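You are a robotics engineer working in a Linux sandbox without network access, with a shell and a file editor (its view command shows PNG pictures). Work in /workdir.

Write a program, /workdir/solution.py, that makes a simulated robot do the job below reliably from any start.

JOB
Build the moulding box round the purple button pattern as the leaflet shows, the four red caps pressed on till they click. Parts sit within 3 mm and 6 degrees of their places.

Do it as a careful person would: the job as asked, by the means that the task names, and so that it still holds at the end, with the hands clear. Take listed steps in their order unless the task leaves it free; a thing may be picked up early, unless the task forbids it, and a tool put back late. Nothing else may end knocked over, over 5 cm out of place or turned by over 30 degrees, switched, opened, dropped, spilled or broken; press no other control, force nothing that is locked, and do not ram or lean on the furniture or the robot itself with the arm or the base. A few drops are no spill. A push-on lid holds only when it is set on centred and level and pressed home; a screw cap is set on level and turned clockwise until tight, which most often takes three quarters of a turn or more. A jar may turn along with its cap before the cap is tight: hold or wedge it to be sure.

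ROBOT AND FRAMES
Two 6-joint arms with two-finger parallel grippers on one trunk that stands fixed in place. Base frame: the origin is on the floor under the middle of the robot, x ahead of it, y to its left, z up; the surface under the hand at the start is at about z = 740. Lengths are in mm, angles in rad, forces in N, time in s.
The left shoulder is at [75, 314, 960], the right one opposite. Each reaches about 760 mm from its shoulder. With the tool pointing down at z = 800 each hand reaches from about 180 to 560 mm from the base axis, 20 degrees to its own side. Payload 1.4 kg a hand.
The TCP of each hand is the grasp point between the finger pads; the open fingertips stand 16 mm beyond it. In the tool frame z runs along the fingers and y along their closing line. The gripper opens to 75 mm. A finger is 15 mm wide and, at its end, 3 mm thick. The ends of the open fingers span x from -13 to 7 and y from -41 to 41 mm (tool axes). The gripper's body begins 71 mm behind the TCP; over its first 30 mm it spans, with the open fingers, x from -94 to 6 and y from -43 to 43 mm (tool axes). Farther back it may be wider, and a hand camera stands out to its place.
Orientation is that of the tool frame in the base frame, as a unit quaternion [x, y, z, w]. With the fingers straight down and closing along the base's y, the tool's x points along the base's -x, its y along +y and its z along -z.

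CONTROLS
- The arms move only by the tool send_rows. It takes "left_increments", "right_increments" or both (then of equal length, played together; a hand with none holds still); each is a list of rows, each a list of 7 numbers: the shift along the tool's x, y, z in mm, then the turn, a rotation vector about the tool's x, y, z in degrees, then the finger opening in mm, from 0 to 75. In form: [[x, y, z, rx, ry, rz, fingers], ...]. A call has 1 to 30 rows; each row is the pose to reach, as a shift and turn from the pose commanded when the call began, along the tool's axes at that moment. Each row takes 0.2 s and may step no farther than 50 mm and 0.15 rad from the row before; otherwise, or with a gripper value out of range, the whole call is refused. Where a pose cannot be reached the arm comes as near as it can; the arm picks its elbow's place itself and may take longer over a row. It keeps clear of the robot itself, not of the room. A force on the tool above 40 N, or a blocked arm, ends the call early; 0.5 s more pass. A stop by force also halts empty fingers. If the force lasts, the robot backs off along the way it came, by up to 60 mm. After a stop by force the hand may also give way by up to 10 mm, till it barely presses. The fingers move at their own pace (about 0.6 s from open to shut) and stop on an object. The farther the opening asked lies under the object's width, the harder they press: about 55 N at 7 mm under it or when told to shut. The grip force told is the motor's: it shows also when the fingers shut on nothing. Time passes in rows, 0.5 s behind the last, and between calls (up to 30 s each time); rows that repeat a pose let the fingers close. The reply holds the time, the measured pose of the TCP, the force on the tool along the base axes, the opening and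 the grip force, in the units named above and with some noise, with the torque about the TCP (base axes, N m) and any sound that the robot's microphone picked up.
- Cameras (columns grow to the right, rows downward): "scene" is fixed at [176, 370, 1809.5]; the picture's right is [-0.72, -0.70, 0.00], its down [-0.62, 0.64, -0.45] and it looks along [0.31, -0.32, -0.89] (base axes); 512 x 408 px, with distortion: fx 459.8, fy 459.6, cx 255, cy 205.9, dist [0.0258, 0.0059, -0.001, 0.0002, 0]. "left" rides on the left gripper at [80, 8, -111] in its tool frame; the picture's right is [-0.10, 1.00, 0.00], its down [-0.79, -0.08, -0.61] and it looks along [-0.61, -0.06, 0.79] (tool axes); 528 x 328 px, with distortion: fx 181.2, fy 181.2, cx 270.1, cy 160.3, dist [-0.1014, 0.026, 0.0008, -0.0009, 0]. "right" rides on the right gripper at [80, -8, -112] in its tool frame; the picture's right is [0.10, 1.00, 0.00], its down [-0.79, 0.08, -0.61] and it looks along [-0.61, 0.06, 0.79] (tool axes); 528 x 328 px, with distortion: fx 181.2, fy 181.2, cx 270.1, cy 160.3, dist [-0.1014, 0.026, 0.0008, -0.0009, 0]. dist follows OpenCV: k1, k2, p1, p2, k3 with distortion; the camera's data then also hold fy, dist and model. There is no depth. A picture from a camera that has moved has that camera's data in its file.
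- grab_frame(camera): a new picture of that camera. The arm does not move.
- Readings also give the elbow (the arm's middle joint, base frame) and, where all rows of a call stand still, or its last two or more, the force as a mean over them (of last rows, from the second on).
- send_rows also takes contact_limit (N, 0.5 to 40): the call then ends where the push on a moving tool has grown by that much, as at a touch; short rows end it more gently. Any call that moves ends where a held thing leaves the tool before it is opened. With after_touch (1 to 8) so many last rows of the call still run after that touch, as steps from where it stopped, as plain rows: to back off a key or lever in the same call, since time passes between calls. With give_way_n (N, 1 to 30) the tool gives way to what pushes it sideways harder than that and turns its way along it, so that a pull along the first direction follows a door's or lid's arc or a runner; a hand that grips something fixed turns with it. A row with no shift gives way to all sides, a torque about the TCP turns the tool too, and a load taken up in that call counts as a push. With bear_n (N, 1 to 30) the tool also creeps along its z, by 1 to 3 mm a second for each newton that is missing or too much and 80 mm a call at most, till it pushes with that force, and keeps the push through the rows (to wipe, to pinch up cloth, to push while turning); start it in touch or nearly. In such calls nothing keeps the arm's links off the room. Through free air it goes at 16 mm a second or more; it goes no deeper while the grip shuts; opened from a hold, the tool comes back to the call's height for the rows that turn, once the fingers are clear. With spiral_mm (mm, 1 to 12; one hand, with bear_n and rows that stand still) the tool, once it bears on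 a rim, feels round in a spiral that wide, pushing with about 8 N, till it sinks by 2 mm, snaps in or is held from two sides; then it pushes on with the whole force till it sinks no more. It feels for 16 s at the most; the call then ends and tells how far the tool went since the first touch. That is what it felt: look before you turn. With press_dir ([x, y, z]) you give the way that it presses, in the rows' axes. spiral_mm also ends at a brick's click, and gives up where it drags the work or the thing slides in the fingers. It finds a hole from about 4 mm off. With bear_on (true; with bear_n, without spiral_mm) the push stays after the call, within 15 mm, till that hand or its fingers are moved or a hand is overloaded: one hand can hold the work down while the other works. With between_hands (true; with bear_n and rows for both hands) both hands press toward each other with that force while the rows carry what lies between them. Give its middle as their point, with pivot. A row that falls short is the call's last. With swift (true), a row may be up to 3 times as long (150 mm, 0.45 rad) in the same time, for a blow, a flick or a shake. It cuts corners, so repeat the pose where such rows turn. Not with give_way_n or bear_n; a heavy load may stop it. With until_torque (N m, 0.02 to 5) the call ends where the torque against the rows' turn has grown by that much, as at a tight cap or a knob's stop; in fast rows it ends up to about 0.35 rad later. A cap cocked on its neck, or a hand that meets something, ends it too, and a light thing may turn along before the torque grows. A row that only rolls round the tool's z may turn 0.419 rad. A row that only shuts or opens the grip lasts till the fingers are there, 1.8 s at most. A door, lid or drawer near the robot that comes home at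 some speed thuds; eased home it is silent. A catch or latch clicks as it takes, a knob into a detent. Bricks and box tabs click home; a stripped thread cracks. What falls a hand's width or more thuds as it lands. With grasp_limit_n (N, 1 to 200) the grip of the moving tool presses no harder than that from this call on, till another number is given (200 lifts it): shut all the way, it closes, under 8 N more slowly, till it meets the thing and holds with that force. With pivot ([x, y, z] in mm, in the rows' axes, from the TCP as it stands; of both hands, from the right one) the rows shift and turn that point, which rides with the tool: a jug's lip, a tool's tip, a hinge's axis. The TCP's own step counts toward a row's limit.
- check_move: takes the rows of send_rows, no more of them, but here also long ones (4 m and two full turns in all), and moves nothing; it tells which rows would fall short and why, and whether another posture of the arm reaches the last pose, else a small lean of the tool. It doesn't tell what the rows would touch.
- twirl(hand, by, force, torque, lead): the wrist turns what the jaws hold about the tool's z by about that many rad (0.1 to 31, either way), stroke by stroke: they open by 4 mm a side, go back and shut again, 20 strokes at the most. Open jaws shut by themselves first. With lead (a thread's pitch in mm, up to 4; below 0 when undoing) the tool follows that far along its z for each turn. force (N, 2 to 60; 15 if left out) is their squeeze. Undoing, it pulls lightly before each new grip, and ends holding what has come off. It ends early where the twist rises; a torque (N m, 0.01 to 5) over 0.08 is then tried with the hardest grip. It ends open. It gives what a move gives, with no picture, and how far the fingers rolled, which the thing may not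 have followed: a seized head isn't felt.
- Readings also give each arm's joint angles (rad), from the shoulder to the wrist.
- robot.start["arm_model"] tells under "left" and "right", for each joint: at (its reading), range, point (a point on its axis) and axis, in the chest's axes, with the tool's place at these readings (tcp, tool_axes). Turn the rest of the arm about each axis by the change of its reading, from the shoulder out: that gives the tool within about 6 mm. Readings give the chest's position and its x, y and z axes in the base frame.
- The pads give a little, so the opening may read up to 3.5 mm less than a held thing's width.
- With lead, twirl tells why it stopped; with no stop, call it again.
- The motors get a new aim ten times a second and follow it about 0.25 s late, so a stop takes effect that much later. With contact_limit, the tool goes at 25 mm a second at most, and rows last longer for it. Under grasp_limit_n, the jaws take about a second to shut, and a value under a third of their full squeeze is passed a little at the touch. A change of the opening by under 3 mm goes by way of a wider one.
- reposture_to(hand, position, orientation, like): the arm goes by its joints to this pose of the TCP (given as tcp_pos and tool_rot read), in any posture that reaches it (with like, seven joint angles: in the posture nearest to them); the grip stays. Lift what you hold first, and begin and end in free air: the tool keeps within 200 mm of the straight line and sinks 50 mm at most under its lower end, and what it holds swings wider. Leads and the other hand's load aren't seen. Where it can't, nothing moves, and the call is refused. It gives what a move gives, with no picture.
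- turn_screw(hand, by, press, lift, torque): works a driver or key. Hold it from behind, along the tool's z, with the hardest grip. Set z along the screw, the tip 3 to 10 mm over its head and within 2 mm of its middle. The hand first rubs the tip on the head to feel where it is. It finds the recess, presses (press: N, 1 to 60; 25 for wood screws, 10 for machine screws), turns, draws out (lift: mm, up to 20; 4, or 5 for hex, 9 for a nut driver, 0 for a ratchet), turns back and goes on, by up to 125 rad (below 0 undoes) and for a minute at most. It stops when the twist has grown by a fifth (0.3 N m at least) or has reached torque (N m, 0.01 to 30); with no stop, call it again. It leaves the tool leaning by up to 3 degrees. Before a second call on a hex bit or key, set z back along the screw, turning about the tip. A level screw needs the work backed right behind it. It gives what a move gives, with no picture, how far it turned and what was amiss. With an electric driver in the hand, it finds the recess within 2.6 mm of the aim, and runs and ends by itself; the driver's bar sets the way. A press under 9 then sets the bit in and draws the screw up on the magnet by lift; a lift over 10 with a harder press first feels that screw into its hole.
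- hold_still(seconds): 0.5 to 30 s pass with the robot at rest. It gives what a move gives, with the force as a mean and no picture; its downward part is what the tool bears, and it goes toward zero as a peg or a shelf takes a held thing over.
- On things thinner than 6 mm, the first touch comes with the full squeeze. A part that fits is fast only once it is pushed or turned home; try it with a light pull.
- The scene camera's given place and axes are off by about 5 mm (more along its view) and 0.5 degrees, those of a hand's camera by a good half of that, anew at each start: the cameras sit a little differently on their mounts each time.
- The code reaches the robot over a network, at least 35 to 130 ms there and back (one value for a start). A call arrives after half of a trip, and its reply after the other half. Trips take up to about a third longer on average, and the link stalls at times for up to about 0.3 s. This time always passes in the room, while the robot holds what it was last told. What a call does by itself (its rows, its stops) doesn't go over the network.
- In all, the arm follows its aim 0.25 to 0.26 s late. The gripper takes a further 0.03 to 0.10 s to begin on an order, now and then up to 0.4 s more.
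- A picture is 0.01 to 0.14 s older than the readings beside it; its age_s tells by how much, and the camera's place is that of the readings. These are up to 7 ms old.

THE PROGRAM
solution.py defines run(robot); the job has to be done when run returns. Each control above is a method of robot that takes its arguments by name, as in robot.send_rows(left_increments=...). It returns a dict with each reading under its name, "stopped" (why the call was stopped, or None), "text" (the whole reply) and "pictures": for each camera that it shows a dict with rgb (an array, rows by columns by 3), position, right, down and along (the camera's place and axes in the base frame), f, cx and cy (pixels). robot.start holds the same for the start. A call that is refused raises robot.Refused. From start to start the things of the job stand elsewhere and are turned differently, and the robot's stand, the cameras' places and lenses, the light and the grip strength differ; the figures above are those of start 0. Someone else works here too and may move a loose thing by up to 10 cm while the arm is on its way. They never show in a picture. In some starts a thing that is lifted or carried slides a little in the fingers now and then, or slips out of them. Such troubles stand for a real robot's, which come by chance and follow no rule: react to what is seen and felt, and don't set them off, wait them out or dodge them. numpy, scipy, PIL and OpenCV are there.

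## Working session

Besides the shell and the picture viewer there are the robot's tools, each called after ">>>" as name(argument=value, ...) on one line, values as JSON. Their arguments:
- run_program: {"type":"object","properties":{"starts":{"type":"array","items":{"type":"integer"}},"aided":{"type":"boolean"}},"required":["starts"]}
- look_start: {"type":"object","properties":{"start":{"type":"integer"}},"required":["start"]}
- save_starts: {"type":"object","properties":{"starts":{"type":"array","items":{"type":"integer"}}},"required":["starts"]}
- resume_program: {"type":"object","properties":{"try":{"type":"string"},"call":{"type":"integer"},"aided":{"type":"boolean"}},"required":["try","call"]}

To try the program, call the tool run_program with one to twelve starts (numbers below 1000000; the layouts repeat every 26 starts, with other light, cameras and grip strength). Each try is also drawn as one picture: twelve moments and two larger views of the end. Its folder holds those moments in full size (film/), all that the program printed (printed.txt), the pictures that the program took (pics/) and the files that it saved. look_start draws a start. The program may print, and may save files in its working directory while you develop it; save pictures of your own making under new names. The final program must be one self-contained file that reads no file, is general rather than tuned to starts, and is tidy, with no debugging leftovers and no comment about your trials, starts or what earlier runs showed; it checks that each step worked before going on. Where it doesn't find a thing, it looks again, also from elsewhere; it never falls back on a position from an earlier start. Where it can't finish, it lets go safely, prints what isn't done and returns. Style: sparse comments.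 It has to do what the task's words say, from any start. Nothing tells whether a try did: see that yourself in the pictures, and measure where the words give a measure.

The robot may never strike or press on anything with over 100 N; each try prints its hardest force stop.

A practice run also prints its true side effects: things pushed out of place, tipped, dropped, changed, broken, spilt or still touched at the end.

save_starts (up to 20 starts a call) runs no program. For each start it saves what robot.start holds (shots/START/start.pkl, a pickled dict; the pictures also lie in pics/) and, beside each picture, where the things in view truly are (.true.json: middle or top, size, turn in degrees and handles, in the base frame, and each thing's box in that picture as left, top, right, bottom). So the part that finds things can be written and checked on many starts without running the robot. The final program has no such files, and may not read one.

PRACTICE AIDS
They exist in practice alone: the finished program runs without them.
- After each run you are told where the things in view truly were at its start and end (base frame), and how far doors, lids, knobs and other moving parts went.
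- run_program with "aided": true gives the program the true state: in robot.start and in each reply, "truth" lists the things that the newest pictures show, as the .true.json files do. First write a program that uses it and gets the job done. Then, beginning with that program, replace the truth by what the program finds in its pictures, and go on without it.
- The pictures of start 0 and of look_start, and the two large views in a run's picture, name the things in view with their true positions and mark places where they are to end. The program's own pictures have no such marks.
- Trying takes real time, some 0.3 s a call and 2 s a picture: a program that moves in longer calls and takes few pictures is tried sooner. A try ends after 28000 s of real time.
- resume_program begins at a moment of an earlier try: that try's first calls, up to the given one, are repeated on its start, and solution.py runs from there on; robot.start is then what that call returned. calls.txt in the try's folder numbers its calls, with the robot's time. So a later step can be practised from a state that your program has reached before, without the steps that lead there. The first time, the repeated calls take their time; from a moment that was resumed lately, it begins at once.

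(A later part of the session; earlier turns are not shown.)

```bash
cd /workdir; ls runs/004_start0 runs/004_start0/pics | head -40; cut -c1-400 runs/004_start0/printed.txt | head -70; head -20 runs/004_start0/calls.txt; python3 -c "
import pickle
L=pickle.load(open('runs/004_start0/log.pkl','rb'))
print([round(b['wall']-a['wall'],2) for a,b in zip(L,L[1:])])
for l in L[3:8]: print(l['tag'],l['text'][:600],'\n')
print(L[0]['truth'])
"
```

```text
runs/004_start0:
calls.txt
film
film.png
log.pkl
pics
printed.txt
solution.py

runs/004_start0/pics:
000_left.json
000_left.png
000_right.json
000_right.png
000_scene.json
000_scene.png
003_right.json
003_right.png
006_right.json
006_right.png
008_right.json
008_right.png
010_right.json
010_right.png
012_right.json
012_right.png
015_right.json
015_right.png
017_right.json
017_right.png
019_right.json
019_right.png
022_right.json
022_right.png
024_right.json
024_right.png
026_right.json
026_right.png
029_right.json
029_right.png
dict_keys(['stopped', 'text', 'time_s', 'left_tcp_pos', 'left_tool_rot', 'left_contact_force', 'left_ft_torque', 'left_width', 'left_finger_force', 'left_joint angles', 'left_elbow', 'right_tcp_pos', 'right_tool_rot', 'right_contact_force', 'right_ft_torque', 'right_width', 'right_finger_force', 'right_joint angles', 'right_elbow', 'chest position', 'chest axes', 'truth', 'pictures', 'arm_model'])
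[{'name': 'purple button pattern', 'centre': [369.0, 282.0, 758.0], 'size': [80.0, 54.0, 18.0], 'yaw': 179.0, 'tilt': 0, 'foot_top_z': [749.0, 767.0]}, {'name': 'green locating cone', 'centre': [517.0, 275.0, 759.0], 'size': [16.0, 16.0, 20.0], 'yaw': -149.0, 'tilt': 0, 'foot_top_z': [749.0, 769.0]}, {'name': 'notched mould wall', 'centre': [545.0, 275.0, 773.0], 'size': [125.0, 6.0, 48.0], 'yaw':
move left t 1.0 cmd [ 250.  520. 1000.] err [-2.3 -3.1 -0.4] [ 0.1 -0.2  0.1] F [-6.8, -4.8, -5.3] w 75.2 None []
move right t 2.6 cmd [420.   0. 980.] err [-6.  -7.4  0.1] [ 3.  -1.2  0.7] F [-11.8, -10.7, -7.5] w 74.8 None []
time_s: 2.6
left_tcp_pos: [248.0, 517.3, 1000.1]
left_tool_rot: [-0.006, 1.0, 0.007, -0.006]
left_contact_force: [-6.5, -5.1, -5.0]
left_ft_torque: [0.09, -0.03, 0.02]
left_width: 75.2
left_finger_force: 0.1
left_joint angles: [-0.745, 0.178, 0.0, 1.555, 1.408, 1.588, -0.733]
left_elbow: [111.1, 346.4, 1220.8]
right_tcp_pos: [414.0, -7.4, 980.1]
right_tool_rot: [-0.004, 0.995, 0.027, 0.098]
right_contact_force: [-11.8, -10.7, -7.5]
right_ft_torque: [0.34, -0.27, 0.12]
right_width: 74.8
right_finger_force: 0.1
right_joint angles: [0.66, 0.799, 0.0, 0.689, 1.466, 1.646, 0.644]
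right_elbow: [225.5, -174.5, 1141.5]
right hand out of reach, approached as far as the arm can: row 5 (row 5: joint 4 at its end (1 is at the shoulder); short by 21.0 mm and 0.017 rad)
right joints allow a turn about the tool's z of: [1.396, 0.0]
chest position: [-0.1, 0.1, 960.2]
chest axes: [[1.0, 0.0, 0.0], [0.0, 1.0, 0.0], [0.0, 0.0, 1.0]]
taken dict_keys(['stopped', 'text', 'taken', 'truth', 'pictures'])
move right t 5.4 cmd [640. -90. 960.] err [-18.2 -10.5 -12.2] [1.1 2.4 0.3] F [6.2, 3.2, 2.4] w 74.8 None []
move right t 6.7 cmd [ 700.  -90. 1010.] err [-16.4  -4.2   9.5] [ 2.9 -2.5  0.6] F [-8.8, -3.8, -1.4] w 74.8 None []
move right t 8.4 cmd [640.  30. 960.] err [-23.1 -21.5  -5.6] [0.8 0.9 1.9] F [-9.1, -6.9, -2.3] w 74.8 None []
move right t 9.4 cmd [ 700.   30. 1010.] err [-85.  -24.4 -64.9] [-0.2  7.1  1.3] F [-14.7, -10.3, -4.4] w 74.8 None []
move right t 10.5 cmd [640. 130. 960.] err [-40.2 -97.2 -13.3] [1.2 1.6 1.7] F [-12.7, -9.6, -3.1] w 74.8 None []
move right t 11.5 cmd [ 700.  130. 1010.] err [-100.1  -98.5  -64.8] [1.  6.7 1.6] F [-14.4, -11.0, -2.7] w 74.8 None []
move right t 14.1 cmd [620.   0. 900.] err [-111.  -102.3  -74.8] [-0.8  8.3 -0.6] F [10.4, 5.4, -2.6] w 74.8 None []
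move right t 15.8 cmd [600. -60. 880.] err [-114.  -102.   -71.3] [-0.5  8.7 -0.8] F [8.3, 4.9, -3.3] w 74.8 None []
move right t 17.9 cmd [560.  30. 900.] err [-107.4 -105.7  -46.9] [0.2 4.8 0.7] F [-10.4, -7.1, -0.9] w 74.8 None []
move right t 19.4 cmd [520.  20. 870.] err [-115.7 -109.4  -60.5] [-1.5  8.5  0.7] F [8.2, 4.8, -1.9] w 74.8 None []
move right t 21.5 cmd [500. -20. 860.] err [-109.7  -96.7  -51.6] [-0.   5.7 -0.5] F [3.2, 3.1, -1.6] w 74.8 None []
move right t 23.6 cmd [500. -30. 860.] err [-118.  -100.7  -56.9] [-1.1  8.5 -0.3] F [7.2, 4.9, -2.9] w 74.8 None []
move right t 25.4 cmd [430. -30. 830.] err [-124.5 -105.2  -44.9] [-0.6  8.7  1. ] F [5.2, 2.0, -4.4] w 74.8 None []
move right t 26.3 cmd [400. -20. 800.] err [ -94.4 -115.3  -14.8] [-0.6  8.7  1. ] F [5.1, 1.5, -5.3] w 74.8 None []
move right t 28.2 cmd [400. -50. 900.] err [ -77.9 -111.4   -9.1] [ 0.5  5.3 -0.2] F [-6.9, -2.4, -1.8] w 74.8 None []
move right t 30.8 cmd [ 400. -240.  830.] err [ -85.8 -106.8  -10. ] [ 1.3  5.4 -0.1] F [-7.6, 2.7, 0.2] w 74.8 None []
move right t 32.8 cmd [ 390. -240.  800.] err [ -90.9 -110.3   -7.7] [ 0.6 16.2 -0.2] F [7.0, 0.2, -3.5] w 74.8 None []
move right t 34.7 cmd [ 470. -180.  860.] err [ -70.3 -111.2  -21.1] [ 0.9 12.3  1.4] F [-6.6, -1.9, 0.8] w 74.8 None []
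move right t 37.7 cmd [ 300. -400.  980.] err [ -31.9 -104.3    5.1] [ 0.1 10.7 -0.3] F [-7.4, 6.3, -3.4] w 74.8 None []
move left t 41.1 cmd [400. 280. 850.] err [-9.3  4.3  3. ] [ 0.   1.  -0.5] F [-9.8, 1.2, 0.5] w 75.2 None []
move left t 42.6 cmd [380. 280. 800.] err [3.7 4.  9.1] [ 0.  -0.7 -0.3] F [0.5, 1.5, 3.7] w 75.2 None []
move left t 45.0 cmd [400. 280. 860.] err [-0.2  2.5 -5. ] [-0.4  1.7 -0.5] F [8.1, 1.0, -0.8] w 75.2 None []
move left t 47.1 cmd [540. 280. 860.] err [-0.6  0.4  8. ] [ 0.3 -1.3  0.1] F [-13.5, -0.4, -1.6] w 75.2 None []
move left t 50.6 cmd [520. 280. 860.] err [1.1 0.  6.4] [-0.9 -1.1  1.3] F [-11.0, 2.6, -0.6] w 75.2 None []
move left t 53.2 cmd [520. 100. 870.] err [-3.   7.8  4.1] [ 1.4 -0.1 -0.2] F [-14.2, 6.3, -1.9] w 75.2 None []
move left t 55.8 cmd [400. 130. 870.] err [-1.8  1.6 -7.9] [ 0.4  2.1 -0.6] F [6.7, -2.9, -0.8] w 75.2 None []
move left t 57.7 cmd [350. 135. 790.] err [-2.1 -0.6 -4.7] [ 0.6  1.6 -0.7] F [4.8, -1.7, -1.7] w 75.2 None []
move left t 60.0 cmd [350. 200. 950.] err [-3.2 -3.7 -1.5] [-0.6 -0.3 -0.9] F [-9.3, 2.2, -3.5] w 75.2 None []
1 1.0 s send_rows
2 2.6 s send_rows
3 2.8 s grab_frame
4 5.4 s send_rows
5 5.5 s grab_frame
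6 6.7 s send_rows
7 6.8 s grab_frame
8 8.4 s send_rows
9 8.5 s grab_frame
10 9.4 s send_rows
11 9.5 s grab_frame
12 10.5 s send_rows
13 10.6 s grab_frame
14 11.5 s send_rows
15 11.6 s grab_frame
16 14.1 s send_rows
17 14.2 s grab_frame
18 15.8 s send_rows
19 15.9 s grab_frame
20 17.9 s send_rows
[0.79, 1.1, 1.13, 1.57, 1.39, 0.9, 1.02, 1.23, 1.1, 0.67, 1.04, 0.84, 1.24, 0.63, 0.94, 1.6, 1.07, 1.47, 1.35, 1.23, 1.13, 1.02, 1.14, 1.31, 1.37, 1.27, 1.1, 1.45, 1.67, 0.65, 1.08, 1.16, 1.29, 1.54, 1.11, 1.38, 1.13, 1.21, 1.33, 1.93, 1.31, 2.03, 1.22, 0.99, 1.13, 1.46, 1.37, 1.31, 1.13, 2.26, 1.38, 1.74, 1.13, 1.99, 1.37, 1.28, 1.08, 1.63, 1.17]
shot taken 

move time_s: 5.4
left_tcp_pos: [248.5, 517.6, 1000.3]
left_tool_rot: [-0.006, 1.0, 0.007, -0.005]
left_contact_force: [-5.6, -5.4, -4.1]
left_mean force: [-5.76, -5.43, -4.75]
left_ft_torque: [0.06, -0.04, 0.0]
left_width: 75.2
left_finger_force: 0.0
left_joint angles: [-0.745, 0.178, 0.0, 1.553, 1.408, 1.588, -0.733]
left_elbow: [111.1, 346.4, 1220.8]
right_tcp_pos: [621.8, -100.5, 947.8]
right_tool_rot: [0.002, 0.915, 0.01, 0.404]
right_contact_force: [6.2, 3.2, 2.4]
right_mean force: [7.44, 3.87, 2.65]
right_ft_torque: [0.06, 0.2, -0.01]
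right_width: 74.8
right_finger_force: 0.1
right_joint angl 

shot taken 

move time_s: 6.7
left_tcp_pos: [248.6, 517.7, 1000.4]
left_tool_rot: [-0.006, 1.0, 0.008, -0.005]
left_contact_force: [-5.5, -6.2, -4.0]
left_ft_torque: [0.03, -0.07, -0.01]
left_width: 75.2
left_finger_force: 0.0
left_joint angles: [-0.745, 0.178, 0.0, 1.553, 1.408, 1.588, -0.733]
left_elbow: [111.1, 346.4, 1220.8]
right_tcp_pos: [683.6, -94.2, 1019.5]
right_tool_rot: [0.007, 0.876, 0.025, 0.481]
right_contact_force: [-8.8, -3.8, -1.4]
right_ft_torque: [0.21, -0.14, 0.03]
right_width: 74.8
right_finger_force: 0.1
right_joint angles: [0.374, 1.059, 0.0, 0.353, 0.749, 1.847, 0.239]
right_elbow: [294 

shot taken 

[{'name': 'purple button pattern', 'centre': [369.0, 282.0, 758.0], 'size': [80.0, 54.0, 18.0], 'yaw': 179.0, 'tilt': 0, 'foot_top_z': [749.0, 767.0]}, {'name': 'green locating cone', 'centre': [517.0, 275.0, 759.0], 'size': [16.0, 16.0, 20.0], 'yaw': -149.0, 'tilt': 0, 'foot_top_z': [749.0, 769.0]}, {'name': 'notched mould wall', 'centre': [545.0, 275.0, 773.0], 'size': [125.0, 6.0, 48.0], 'yaw': -90.0, 'tilt': 0, 'foot_top_z': [749.0, 796.0]}, {'name': 'short mould wall', 'centre': [425.0, 275.0, 773.0], 'size': [93.0, 6.0, 48.0], 'yaw': -90.0, 'tilt': 0, 'foot_top_z': [749.0, 796.0]}, {'name': 'green locating cone', 'centre': [322.0, 135.0, 759.0], 'size': [16.0, 16.0, 20.0], 'yaw': -106.0, 'tilt': 0, 'foot_top_z': [749.0, 769.0]}, {'name': 'notched mould wall', 'centre': [605.0, 275.0, 773.0], 'size': [125.0, 6.0, 48.0], 'yaw': -90.0, 'tilt': 0, 'foot_top_z': [749.0, 796.0]}, {'name': 'short mould wall', 'centre': [485.0, 275.0, 773.0], 'size': [93.0, 6.0, 48.0], 'yaw': -90.0, 'tilt': 0, 'foot_top_z': [749.0, 796.0]}, {'name': 'grey sprue bridge', 'centre': [370.0, -242.0, 759.0], 'size':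 [30.0, 132.0, 21.0], 'yaw': -23.0, 'tilt': 0, 'foot_top_z': [749.0, 770.0]}, {'name': 'yellow sprue pin', 'centre': [521.0, -179.0, 784.0], 'size': [26.0, 26.0, 71.0], 'yaw': -17.0, 'tilt': 0, 'foot_top_z': [749.0, 820.0]}, {'name': 'red post cap', 'centre': [569.0, -320.0, 756.0], 'size': [28.0, 28.0, 14.0], 'yaw': -137.0, 'tilt': 0, 'foot_top_z': [749.0, 763.0]}, {'name': 'red post cap', 'centre': [323.0, 30.0, 756.0], 'size': [28.0, 28.0, 14.0], 'yaw': -59.0, 'tilt': 0, 'foot_top_z': [749.0, 763.0]}, {'name': 'red post cap', 'centre': [605.0, -122.0, 756.0], 'size': [28.0, 28.0, 14.0], 'yaw': -31.0, 'tilt': 0, 'foot_top_z': [749.0, 763.0]}, {'name': 'red post cap', 'centre': [351.0, -27.0, 756.0], 'size': [28.0, 28.0, 14.0], 'yaw': -139.0, 'tilt': 0, 'foot_top_z': [749.0, 763.0]}, {'name': 'slotted mould base', 'centre': [515.0, 30.0, 786.0], 'size': [200.0, 170.0, 75.0], 'yaw': -90.0, 'tilt': 0, 'foot_top_z': [749.0, 824.0]}, {'name': 'mould work board', 'centre': [580.0, 30.0, 757.0], 'size': [740.0, 530.0, 35.0], 'yaw': -90.0, 'tilt': 0, 'foot_top_z': [740.0, 775.0]}]
```

```bash
cd /workdir && cat > w/mont.py <<'EOF'
import sys, cv2, numpy as np, glob, os
def mont(files, out, cols=3, scale=1.0, rot=True):
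    ims=[]
    for f in files:
        im=cv2.imread(f) if isinstance(f,str) else f
        if rot and isinstance(f,str) and 'scene' not in f: im=im[::-1,::-1].copy()
        im=cv2.resize(im,None,fx=scale,fy=scale,interpolation=cv2.INTER_CUBIC)
        if isinstance(f,str): cv2.putText(im,os.path.basename(f)[:-4],(5,18),0,0.6,(0,255,255),2)
        ims.append(im)
    H=max(i.shape[0] for i in ims); W=max(i.shape[1] for i in ims)
    ims=[np.pad(i,((0,H-i.shape[0]),(0,W-i.shape[1]),(0,0))) for i in ims]
    while len(ims)%cols: ims.append(np.zeros_like(ims[0]))
    cv2.imwrite(out,np.vstack([np.hstack(ims[r:r+cols]) for r in range(0,len(ims),cols)]))
if __name__=='__main__':
    mont(sys.argv[4:],sys.argv[1],int(sys.argv[2]),float(sys.argv[3]))
EOF
ls runs/004_start0/pics/*.png | tr '\n' ' '; python3 w/mont.py w/a.png 3 1 $(ls runs/004_start0/pics/*.png | grep -v -e 000_ -e scene| head -15);  python3 w/mont.py w/b.png 3 1 $(ls runs/004_start0/pics/*.png | grep -v -e 000_ -e scene| tail -n +16)
```

```text
runs/004_start0/pics/000_left.png runs/004_start0/pics/000_right.png runs/004_start0/pics/000_scene.png runs/004_start0/pics/003_right.png runs/004_start0/pics/006_right.png runs/004_start0/pics/008_right.png runs/004_start0/pics/010_right.png runs/004_start0/pics/012_right.png runs/004_start0/pics/015_right.png runs/004_start0/pics/017_right.png runs/004_start0/pics/019_right.png runs/004_start0/pics/022_right.png runs/004_start0/pics/024_right.png runs/004_start0/pics/026_right.png runs/004_start0/pics/029_right.png runs/004_start0/pics/031_right.png runs/004_start0/pics/033_right.png runs/004_start0/pics/035_right.png runs/004_start0/pics/038_right.png runs/004_start0/pics/040_right.png runs/004_start0/pics/042_right.png runs/004_start0/pics/045_right.png runs/004_start0/pics/047_scene.png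 runs/004_start0/pics/049_left.png runs/004_start0/pics/051_left.png runs/004_start0/pics/054_left.png runs/004_start0/pics/056_left.png runs/004_start0/pics/059_left.png runs/004_start0/pics/061_left.png runs/004_start0/pics/064_left.png runs/004_start0/pics/066_left.png runs/004_start0/pics/068_left.png 
```

View /workdir/w/a.png

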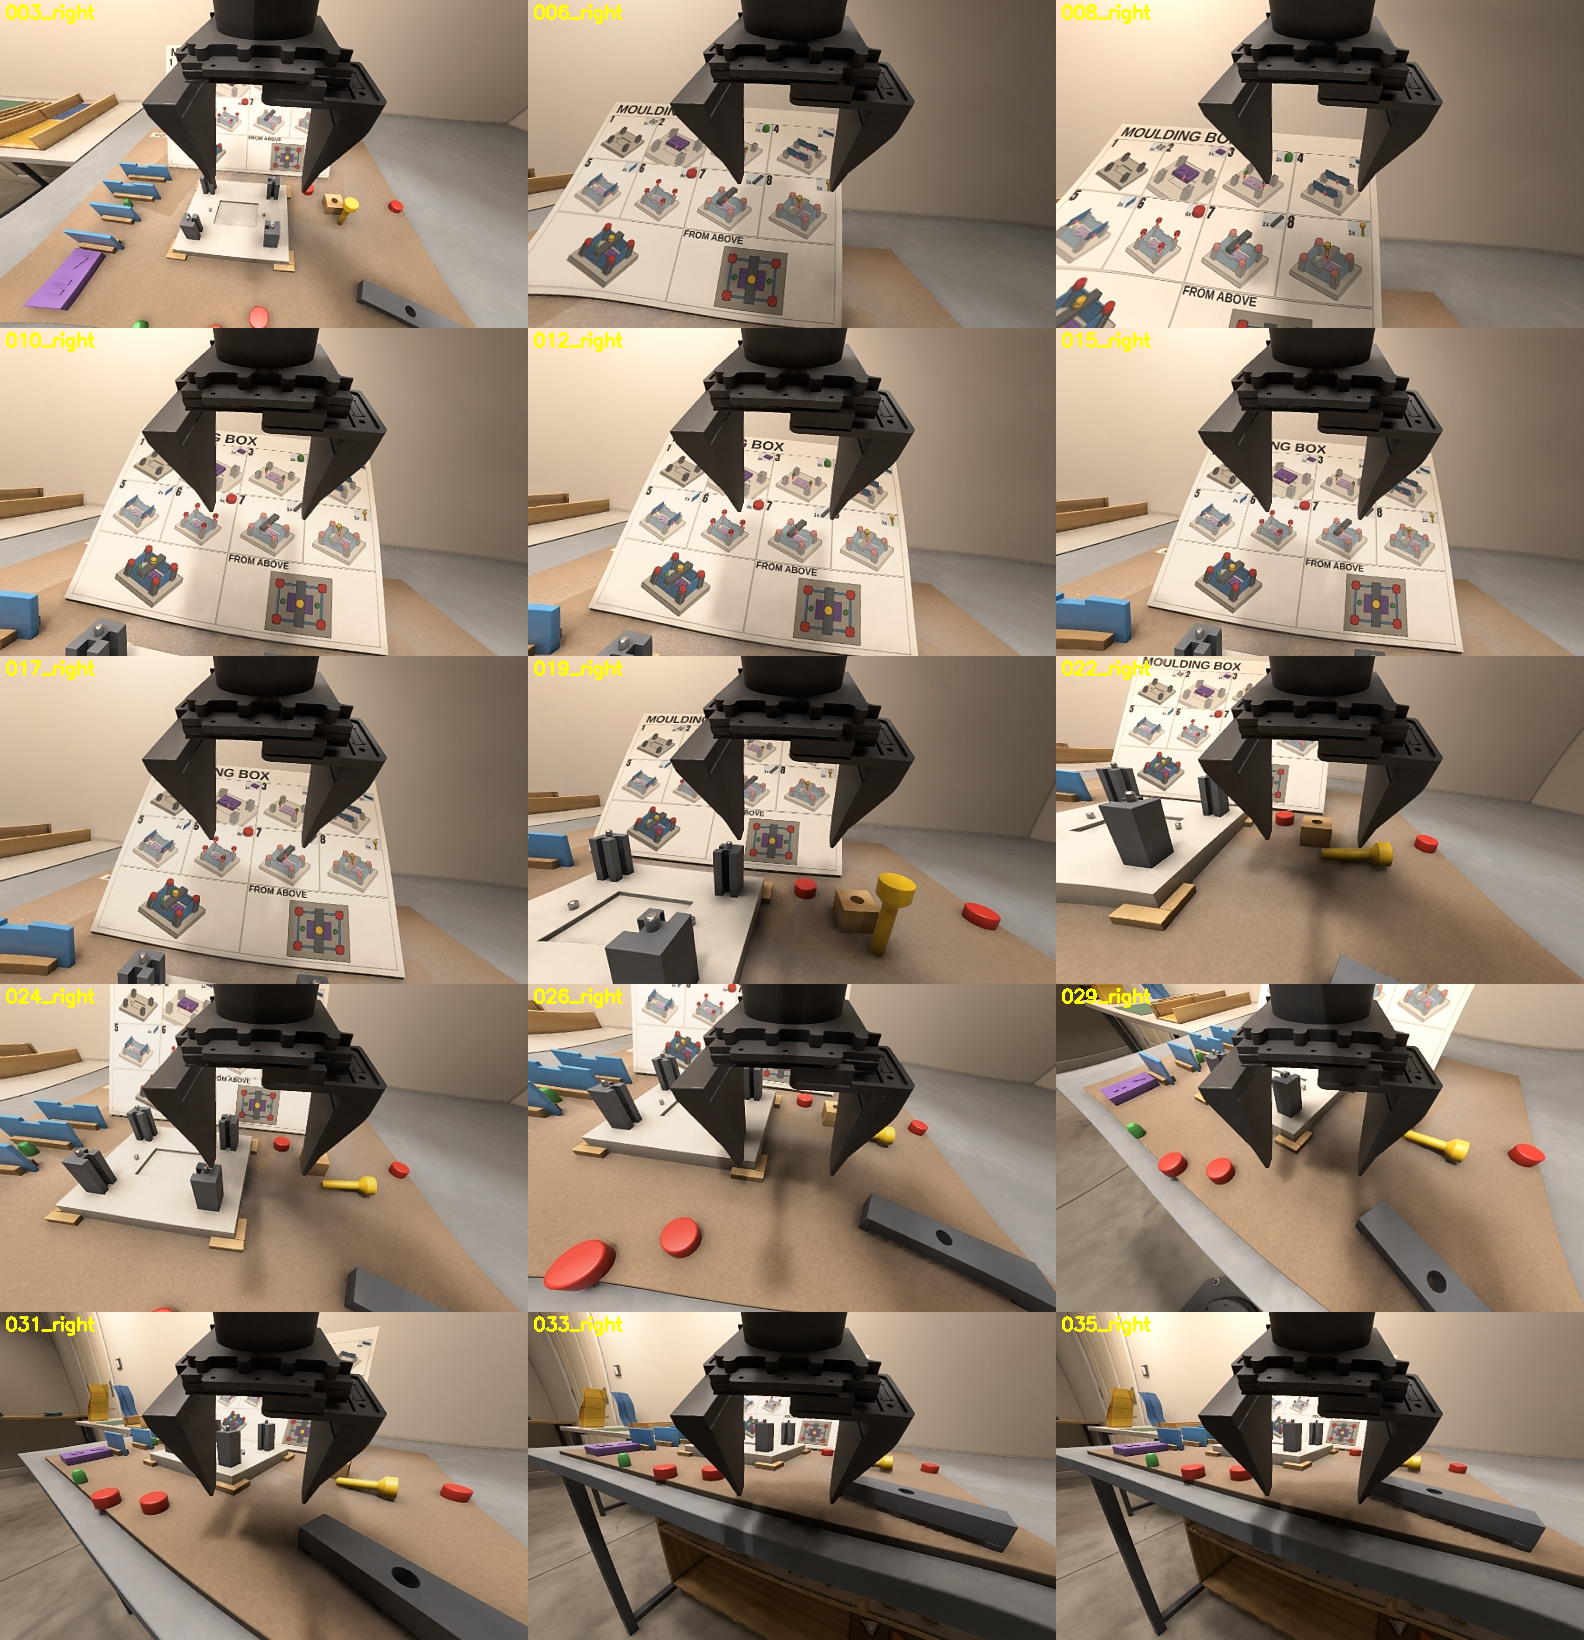

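View /workdir/w/b.png

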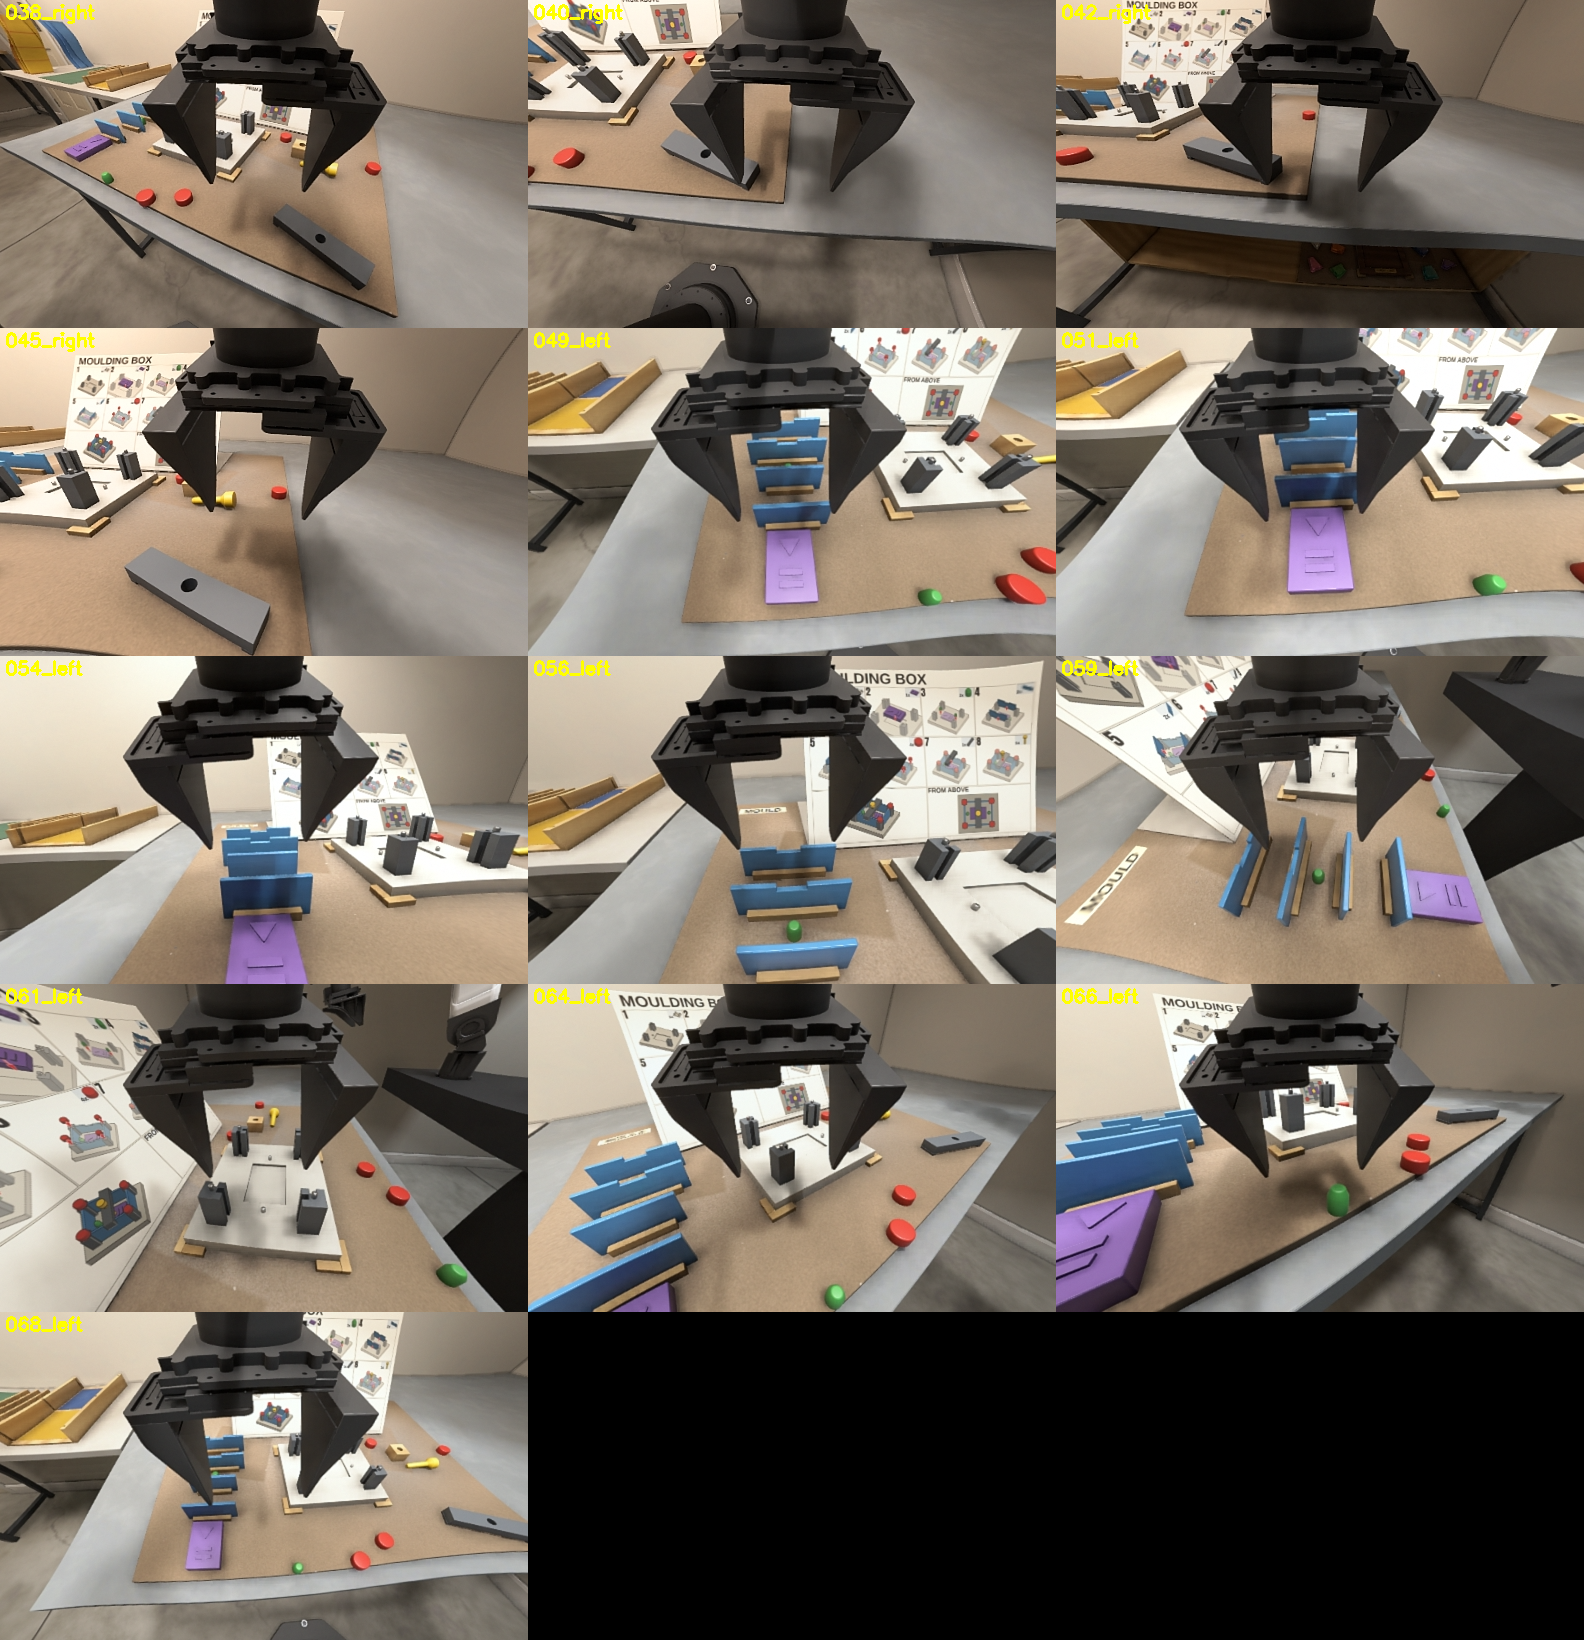

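```bash
cd /workdir && python3 -c "
import cv2,numpy as np
def c(n,x0,y0,x1,y1,s):
    im=cv2.imread(f'runs/004_start0/pics/{n}.png')[::-1,::-1]
    return cv2.resize(im[y0:y1,x0:x1],None,fx=s,fy=s,interpolation=cv2.INTER_LANCZOS4)
a=c('008_right',0,120,330,328,4.5); b=c('006_right',0,200,330,328,4.5)
cv2.imwrite('w/a.png',np.vstack([a,b]))
a=c('019_right',0,150,330,328,4.5); b=c('061_left',100,130,430,300,4.5)
cv2.imwrite('w/b.png',np.vstack([a,b]))
"
```

```text
(no output)
```

View /workdir/w/a.png

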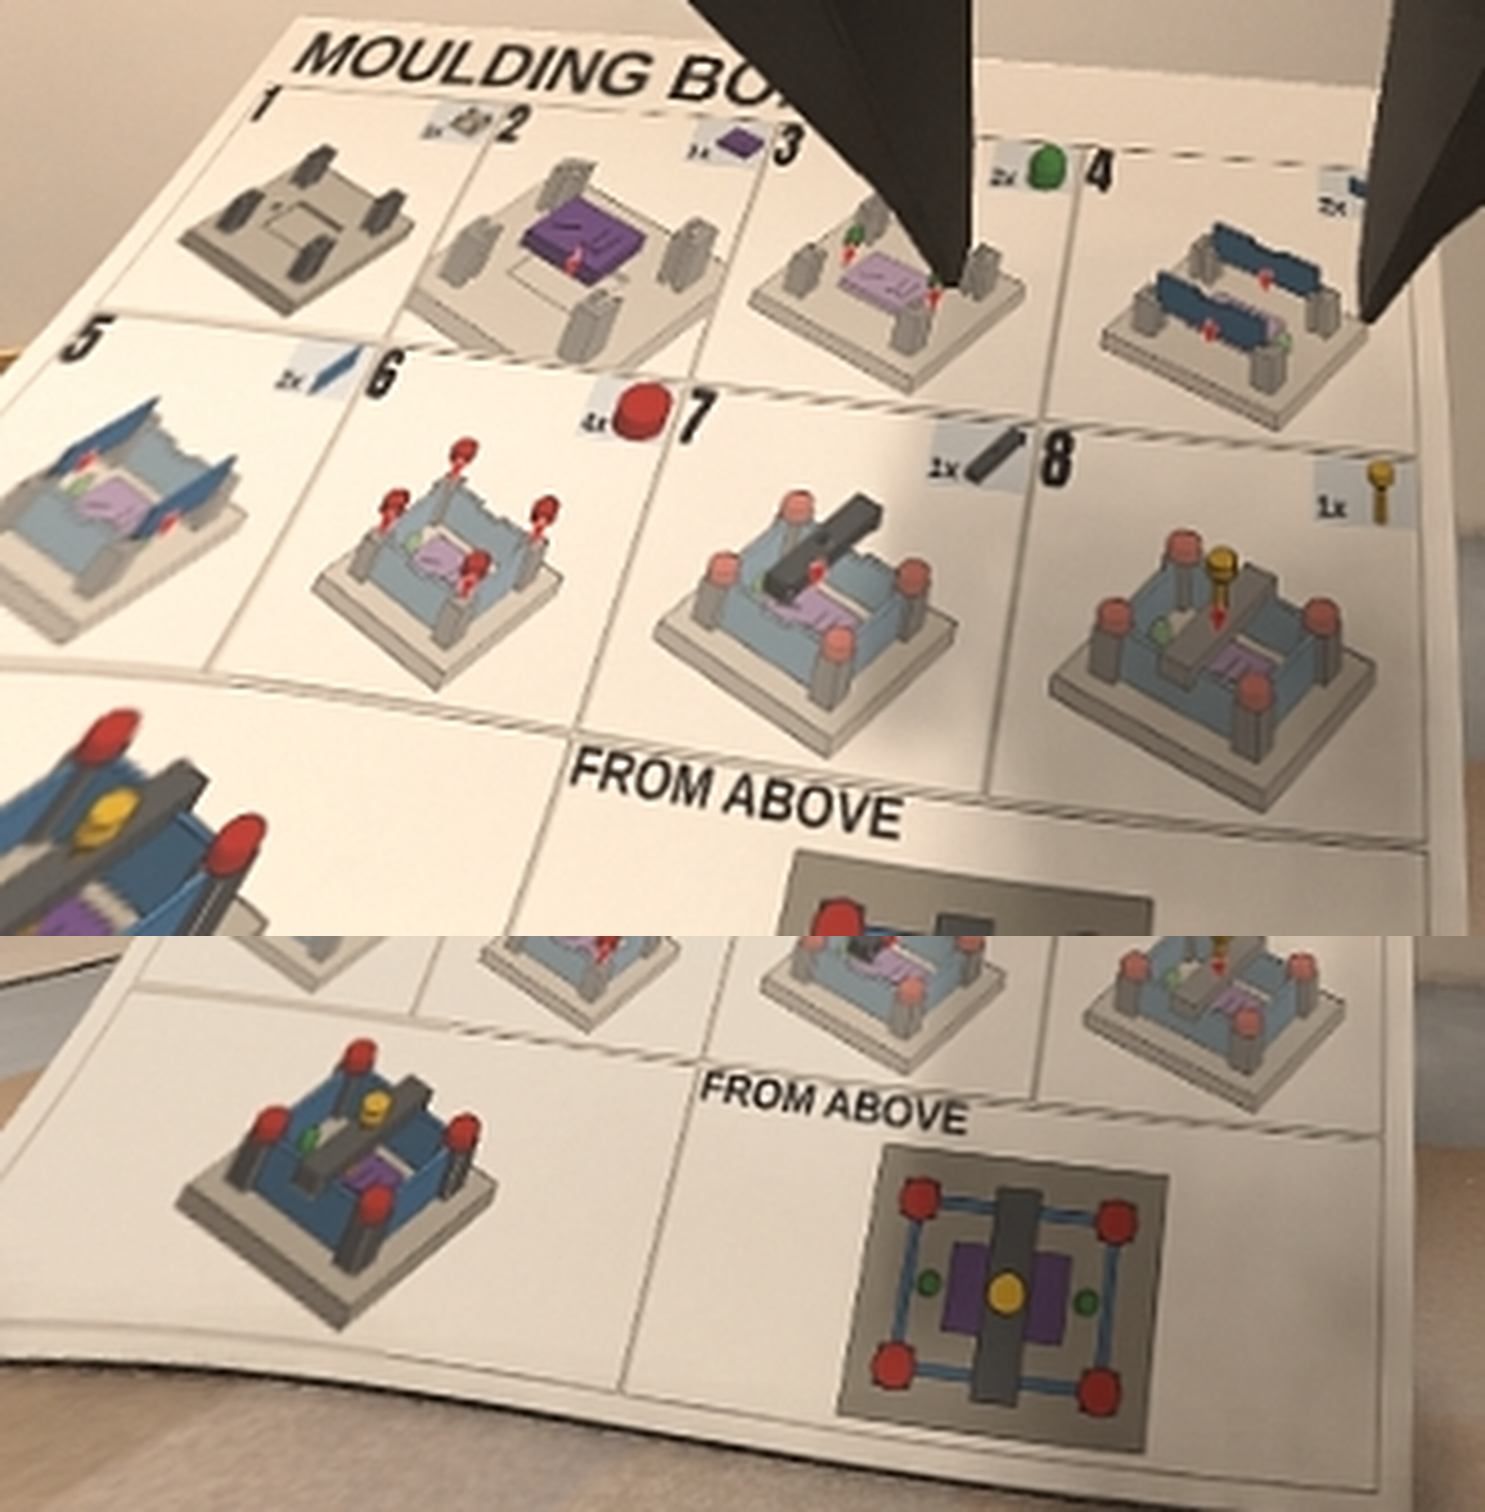

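View /workdir/w/b.png

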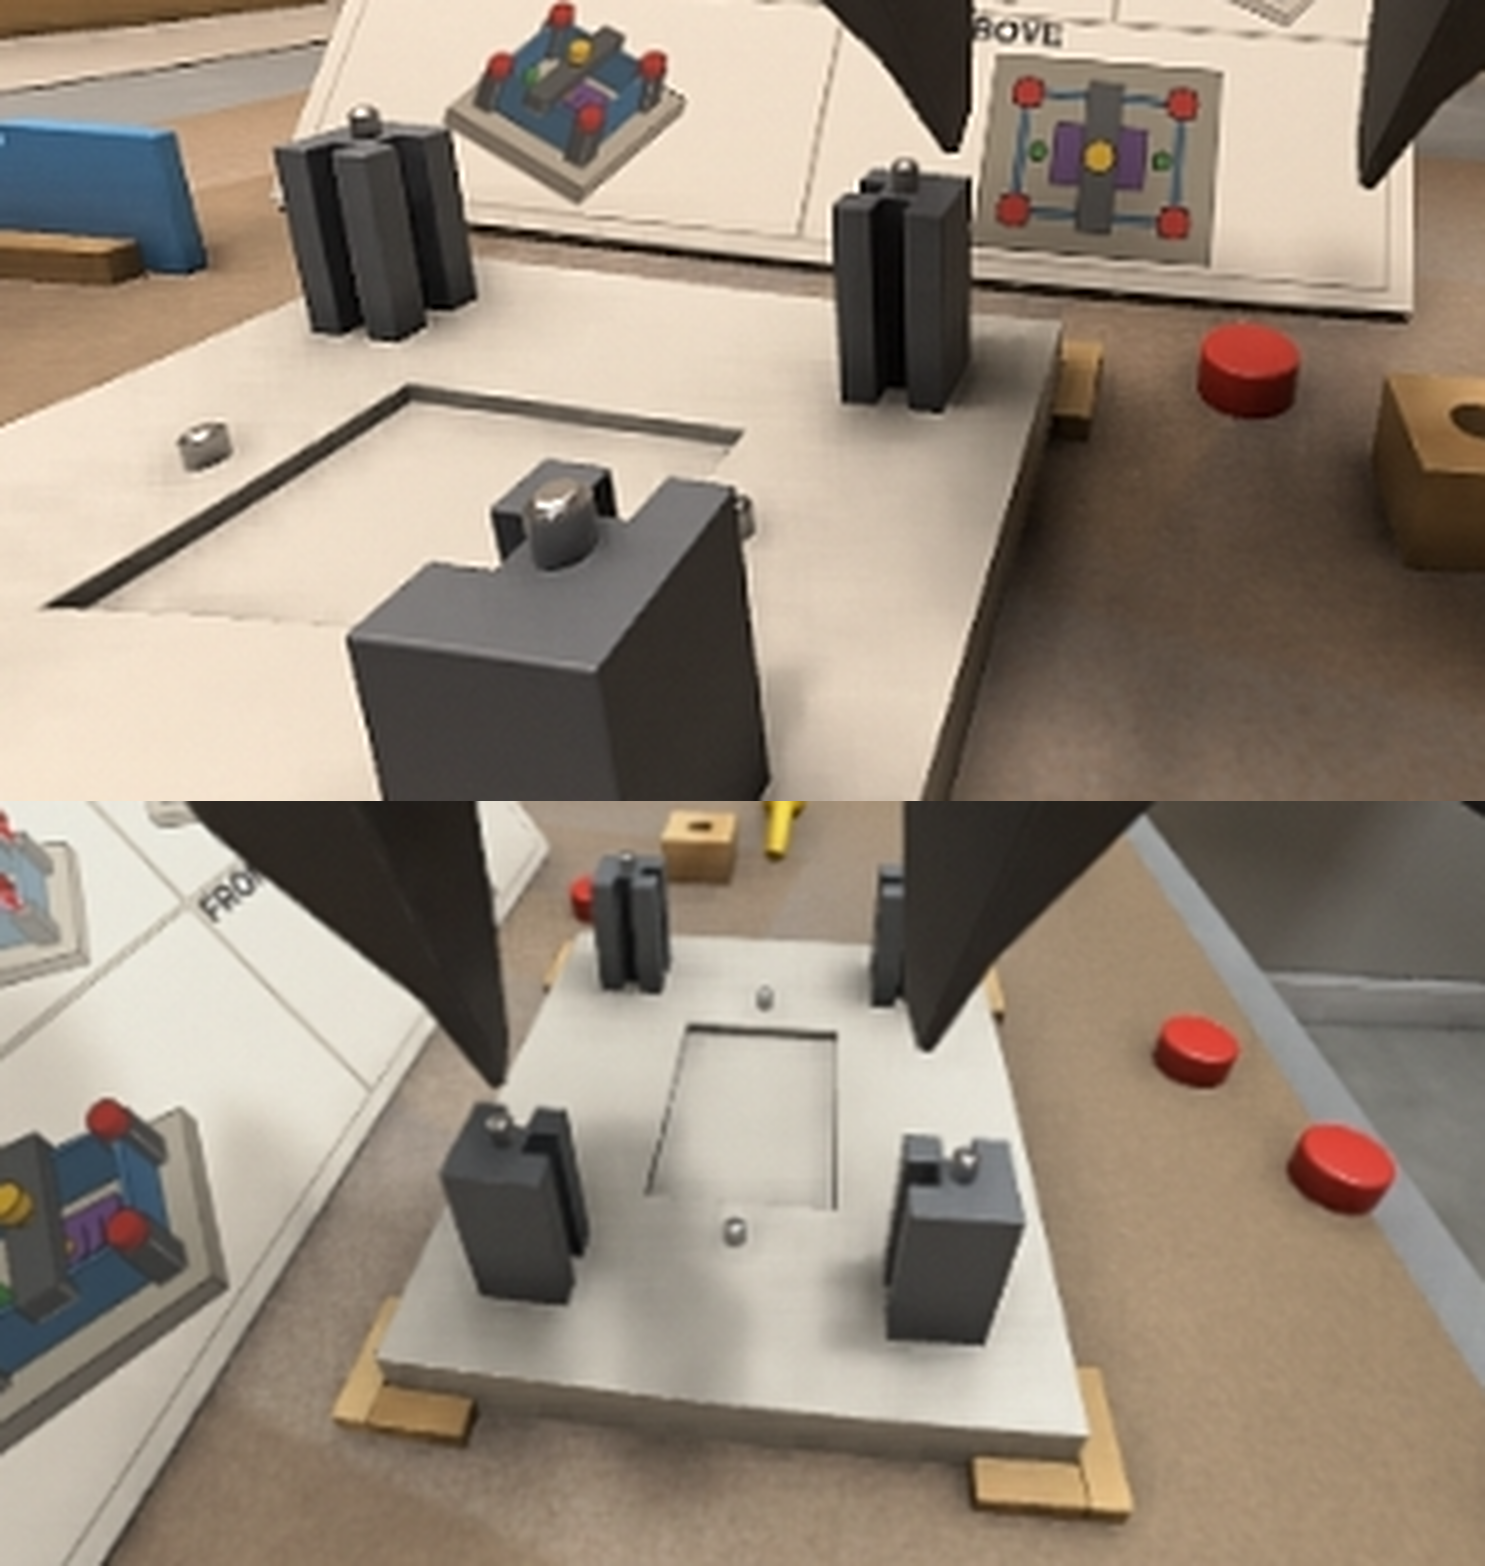

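```bash
cd /workdir && python3 -c "
import cv2,numpy as np
def c(f,x0,y0,x1,y1,s,rot=True,it=cv2.INTER_NEAREST):
    im=cv2.imread(f)
    if rot: im=im[::-1,::-1]
    return cv2.resize(im[y0:y1,x0:x1],None,fx=s,fy=s,interpolation=it)
P='runs/004_start0/pics/'
a=np.hstack([c(P+'019_right.png',260,205,400,305,6),c(P+'066_left.png',255,145,395,245,6)])
b=np.hstack([c(P+'056_left.png',195,180,335,280,6),c(P+'045_right.png',125,215,265,315,6)])
d=np.hstack([c('shots/25/pics/000_scene.png',20,10,300,210,3,False,cv2.INTER_CUBIC),c('shots/10/pics/000_scene.png',232,0,512,200,3,False,cv2.INTER_CUBIC)])
d=(255*(d/255.)**0.6).astype(np.uint8)
cv2.imwrite('w/a.png',np.vstack([a,b,d]))
"
```

```text
(no output)
```

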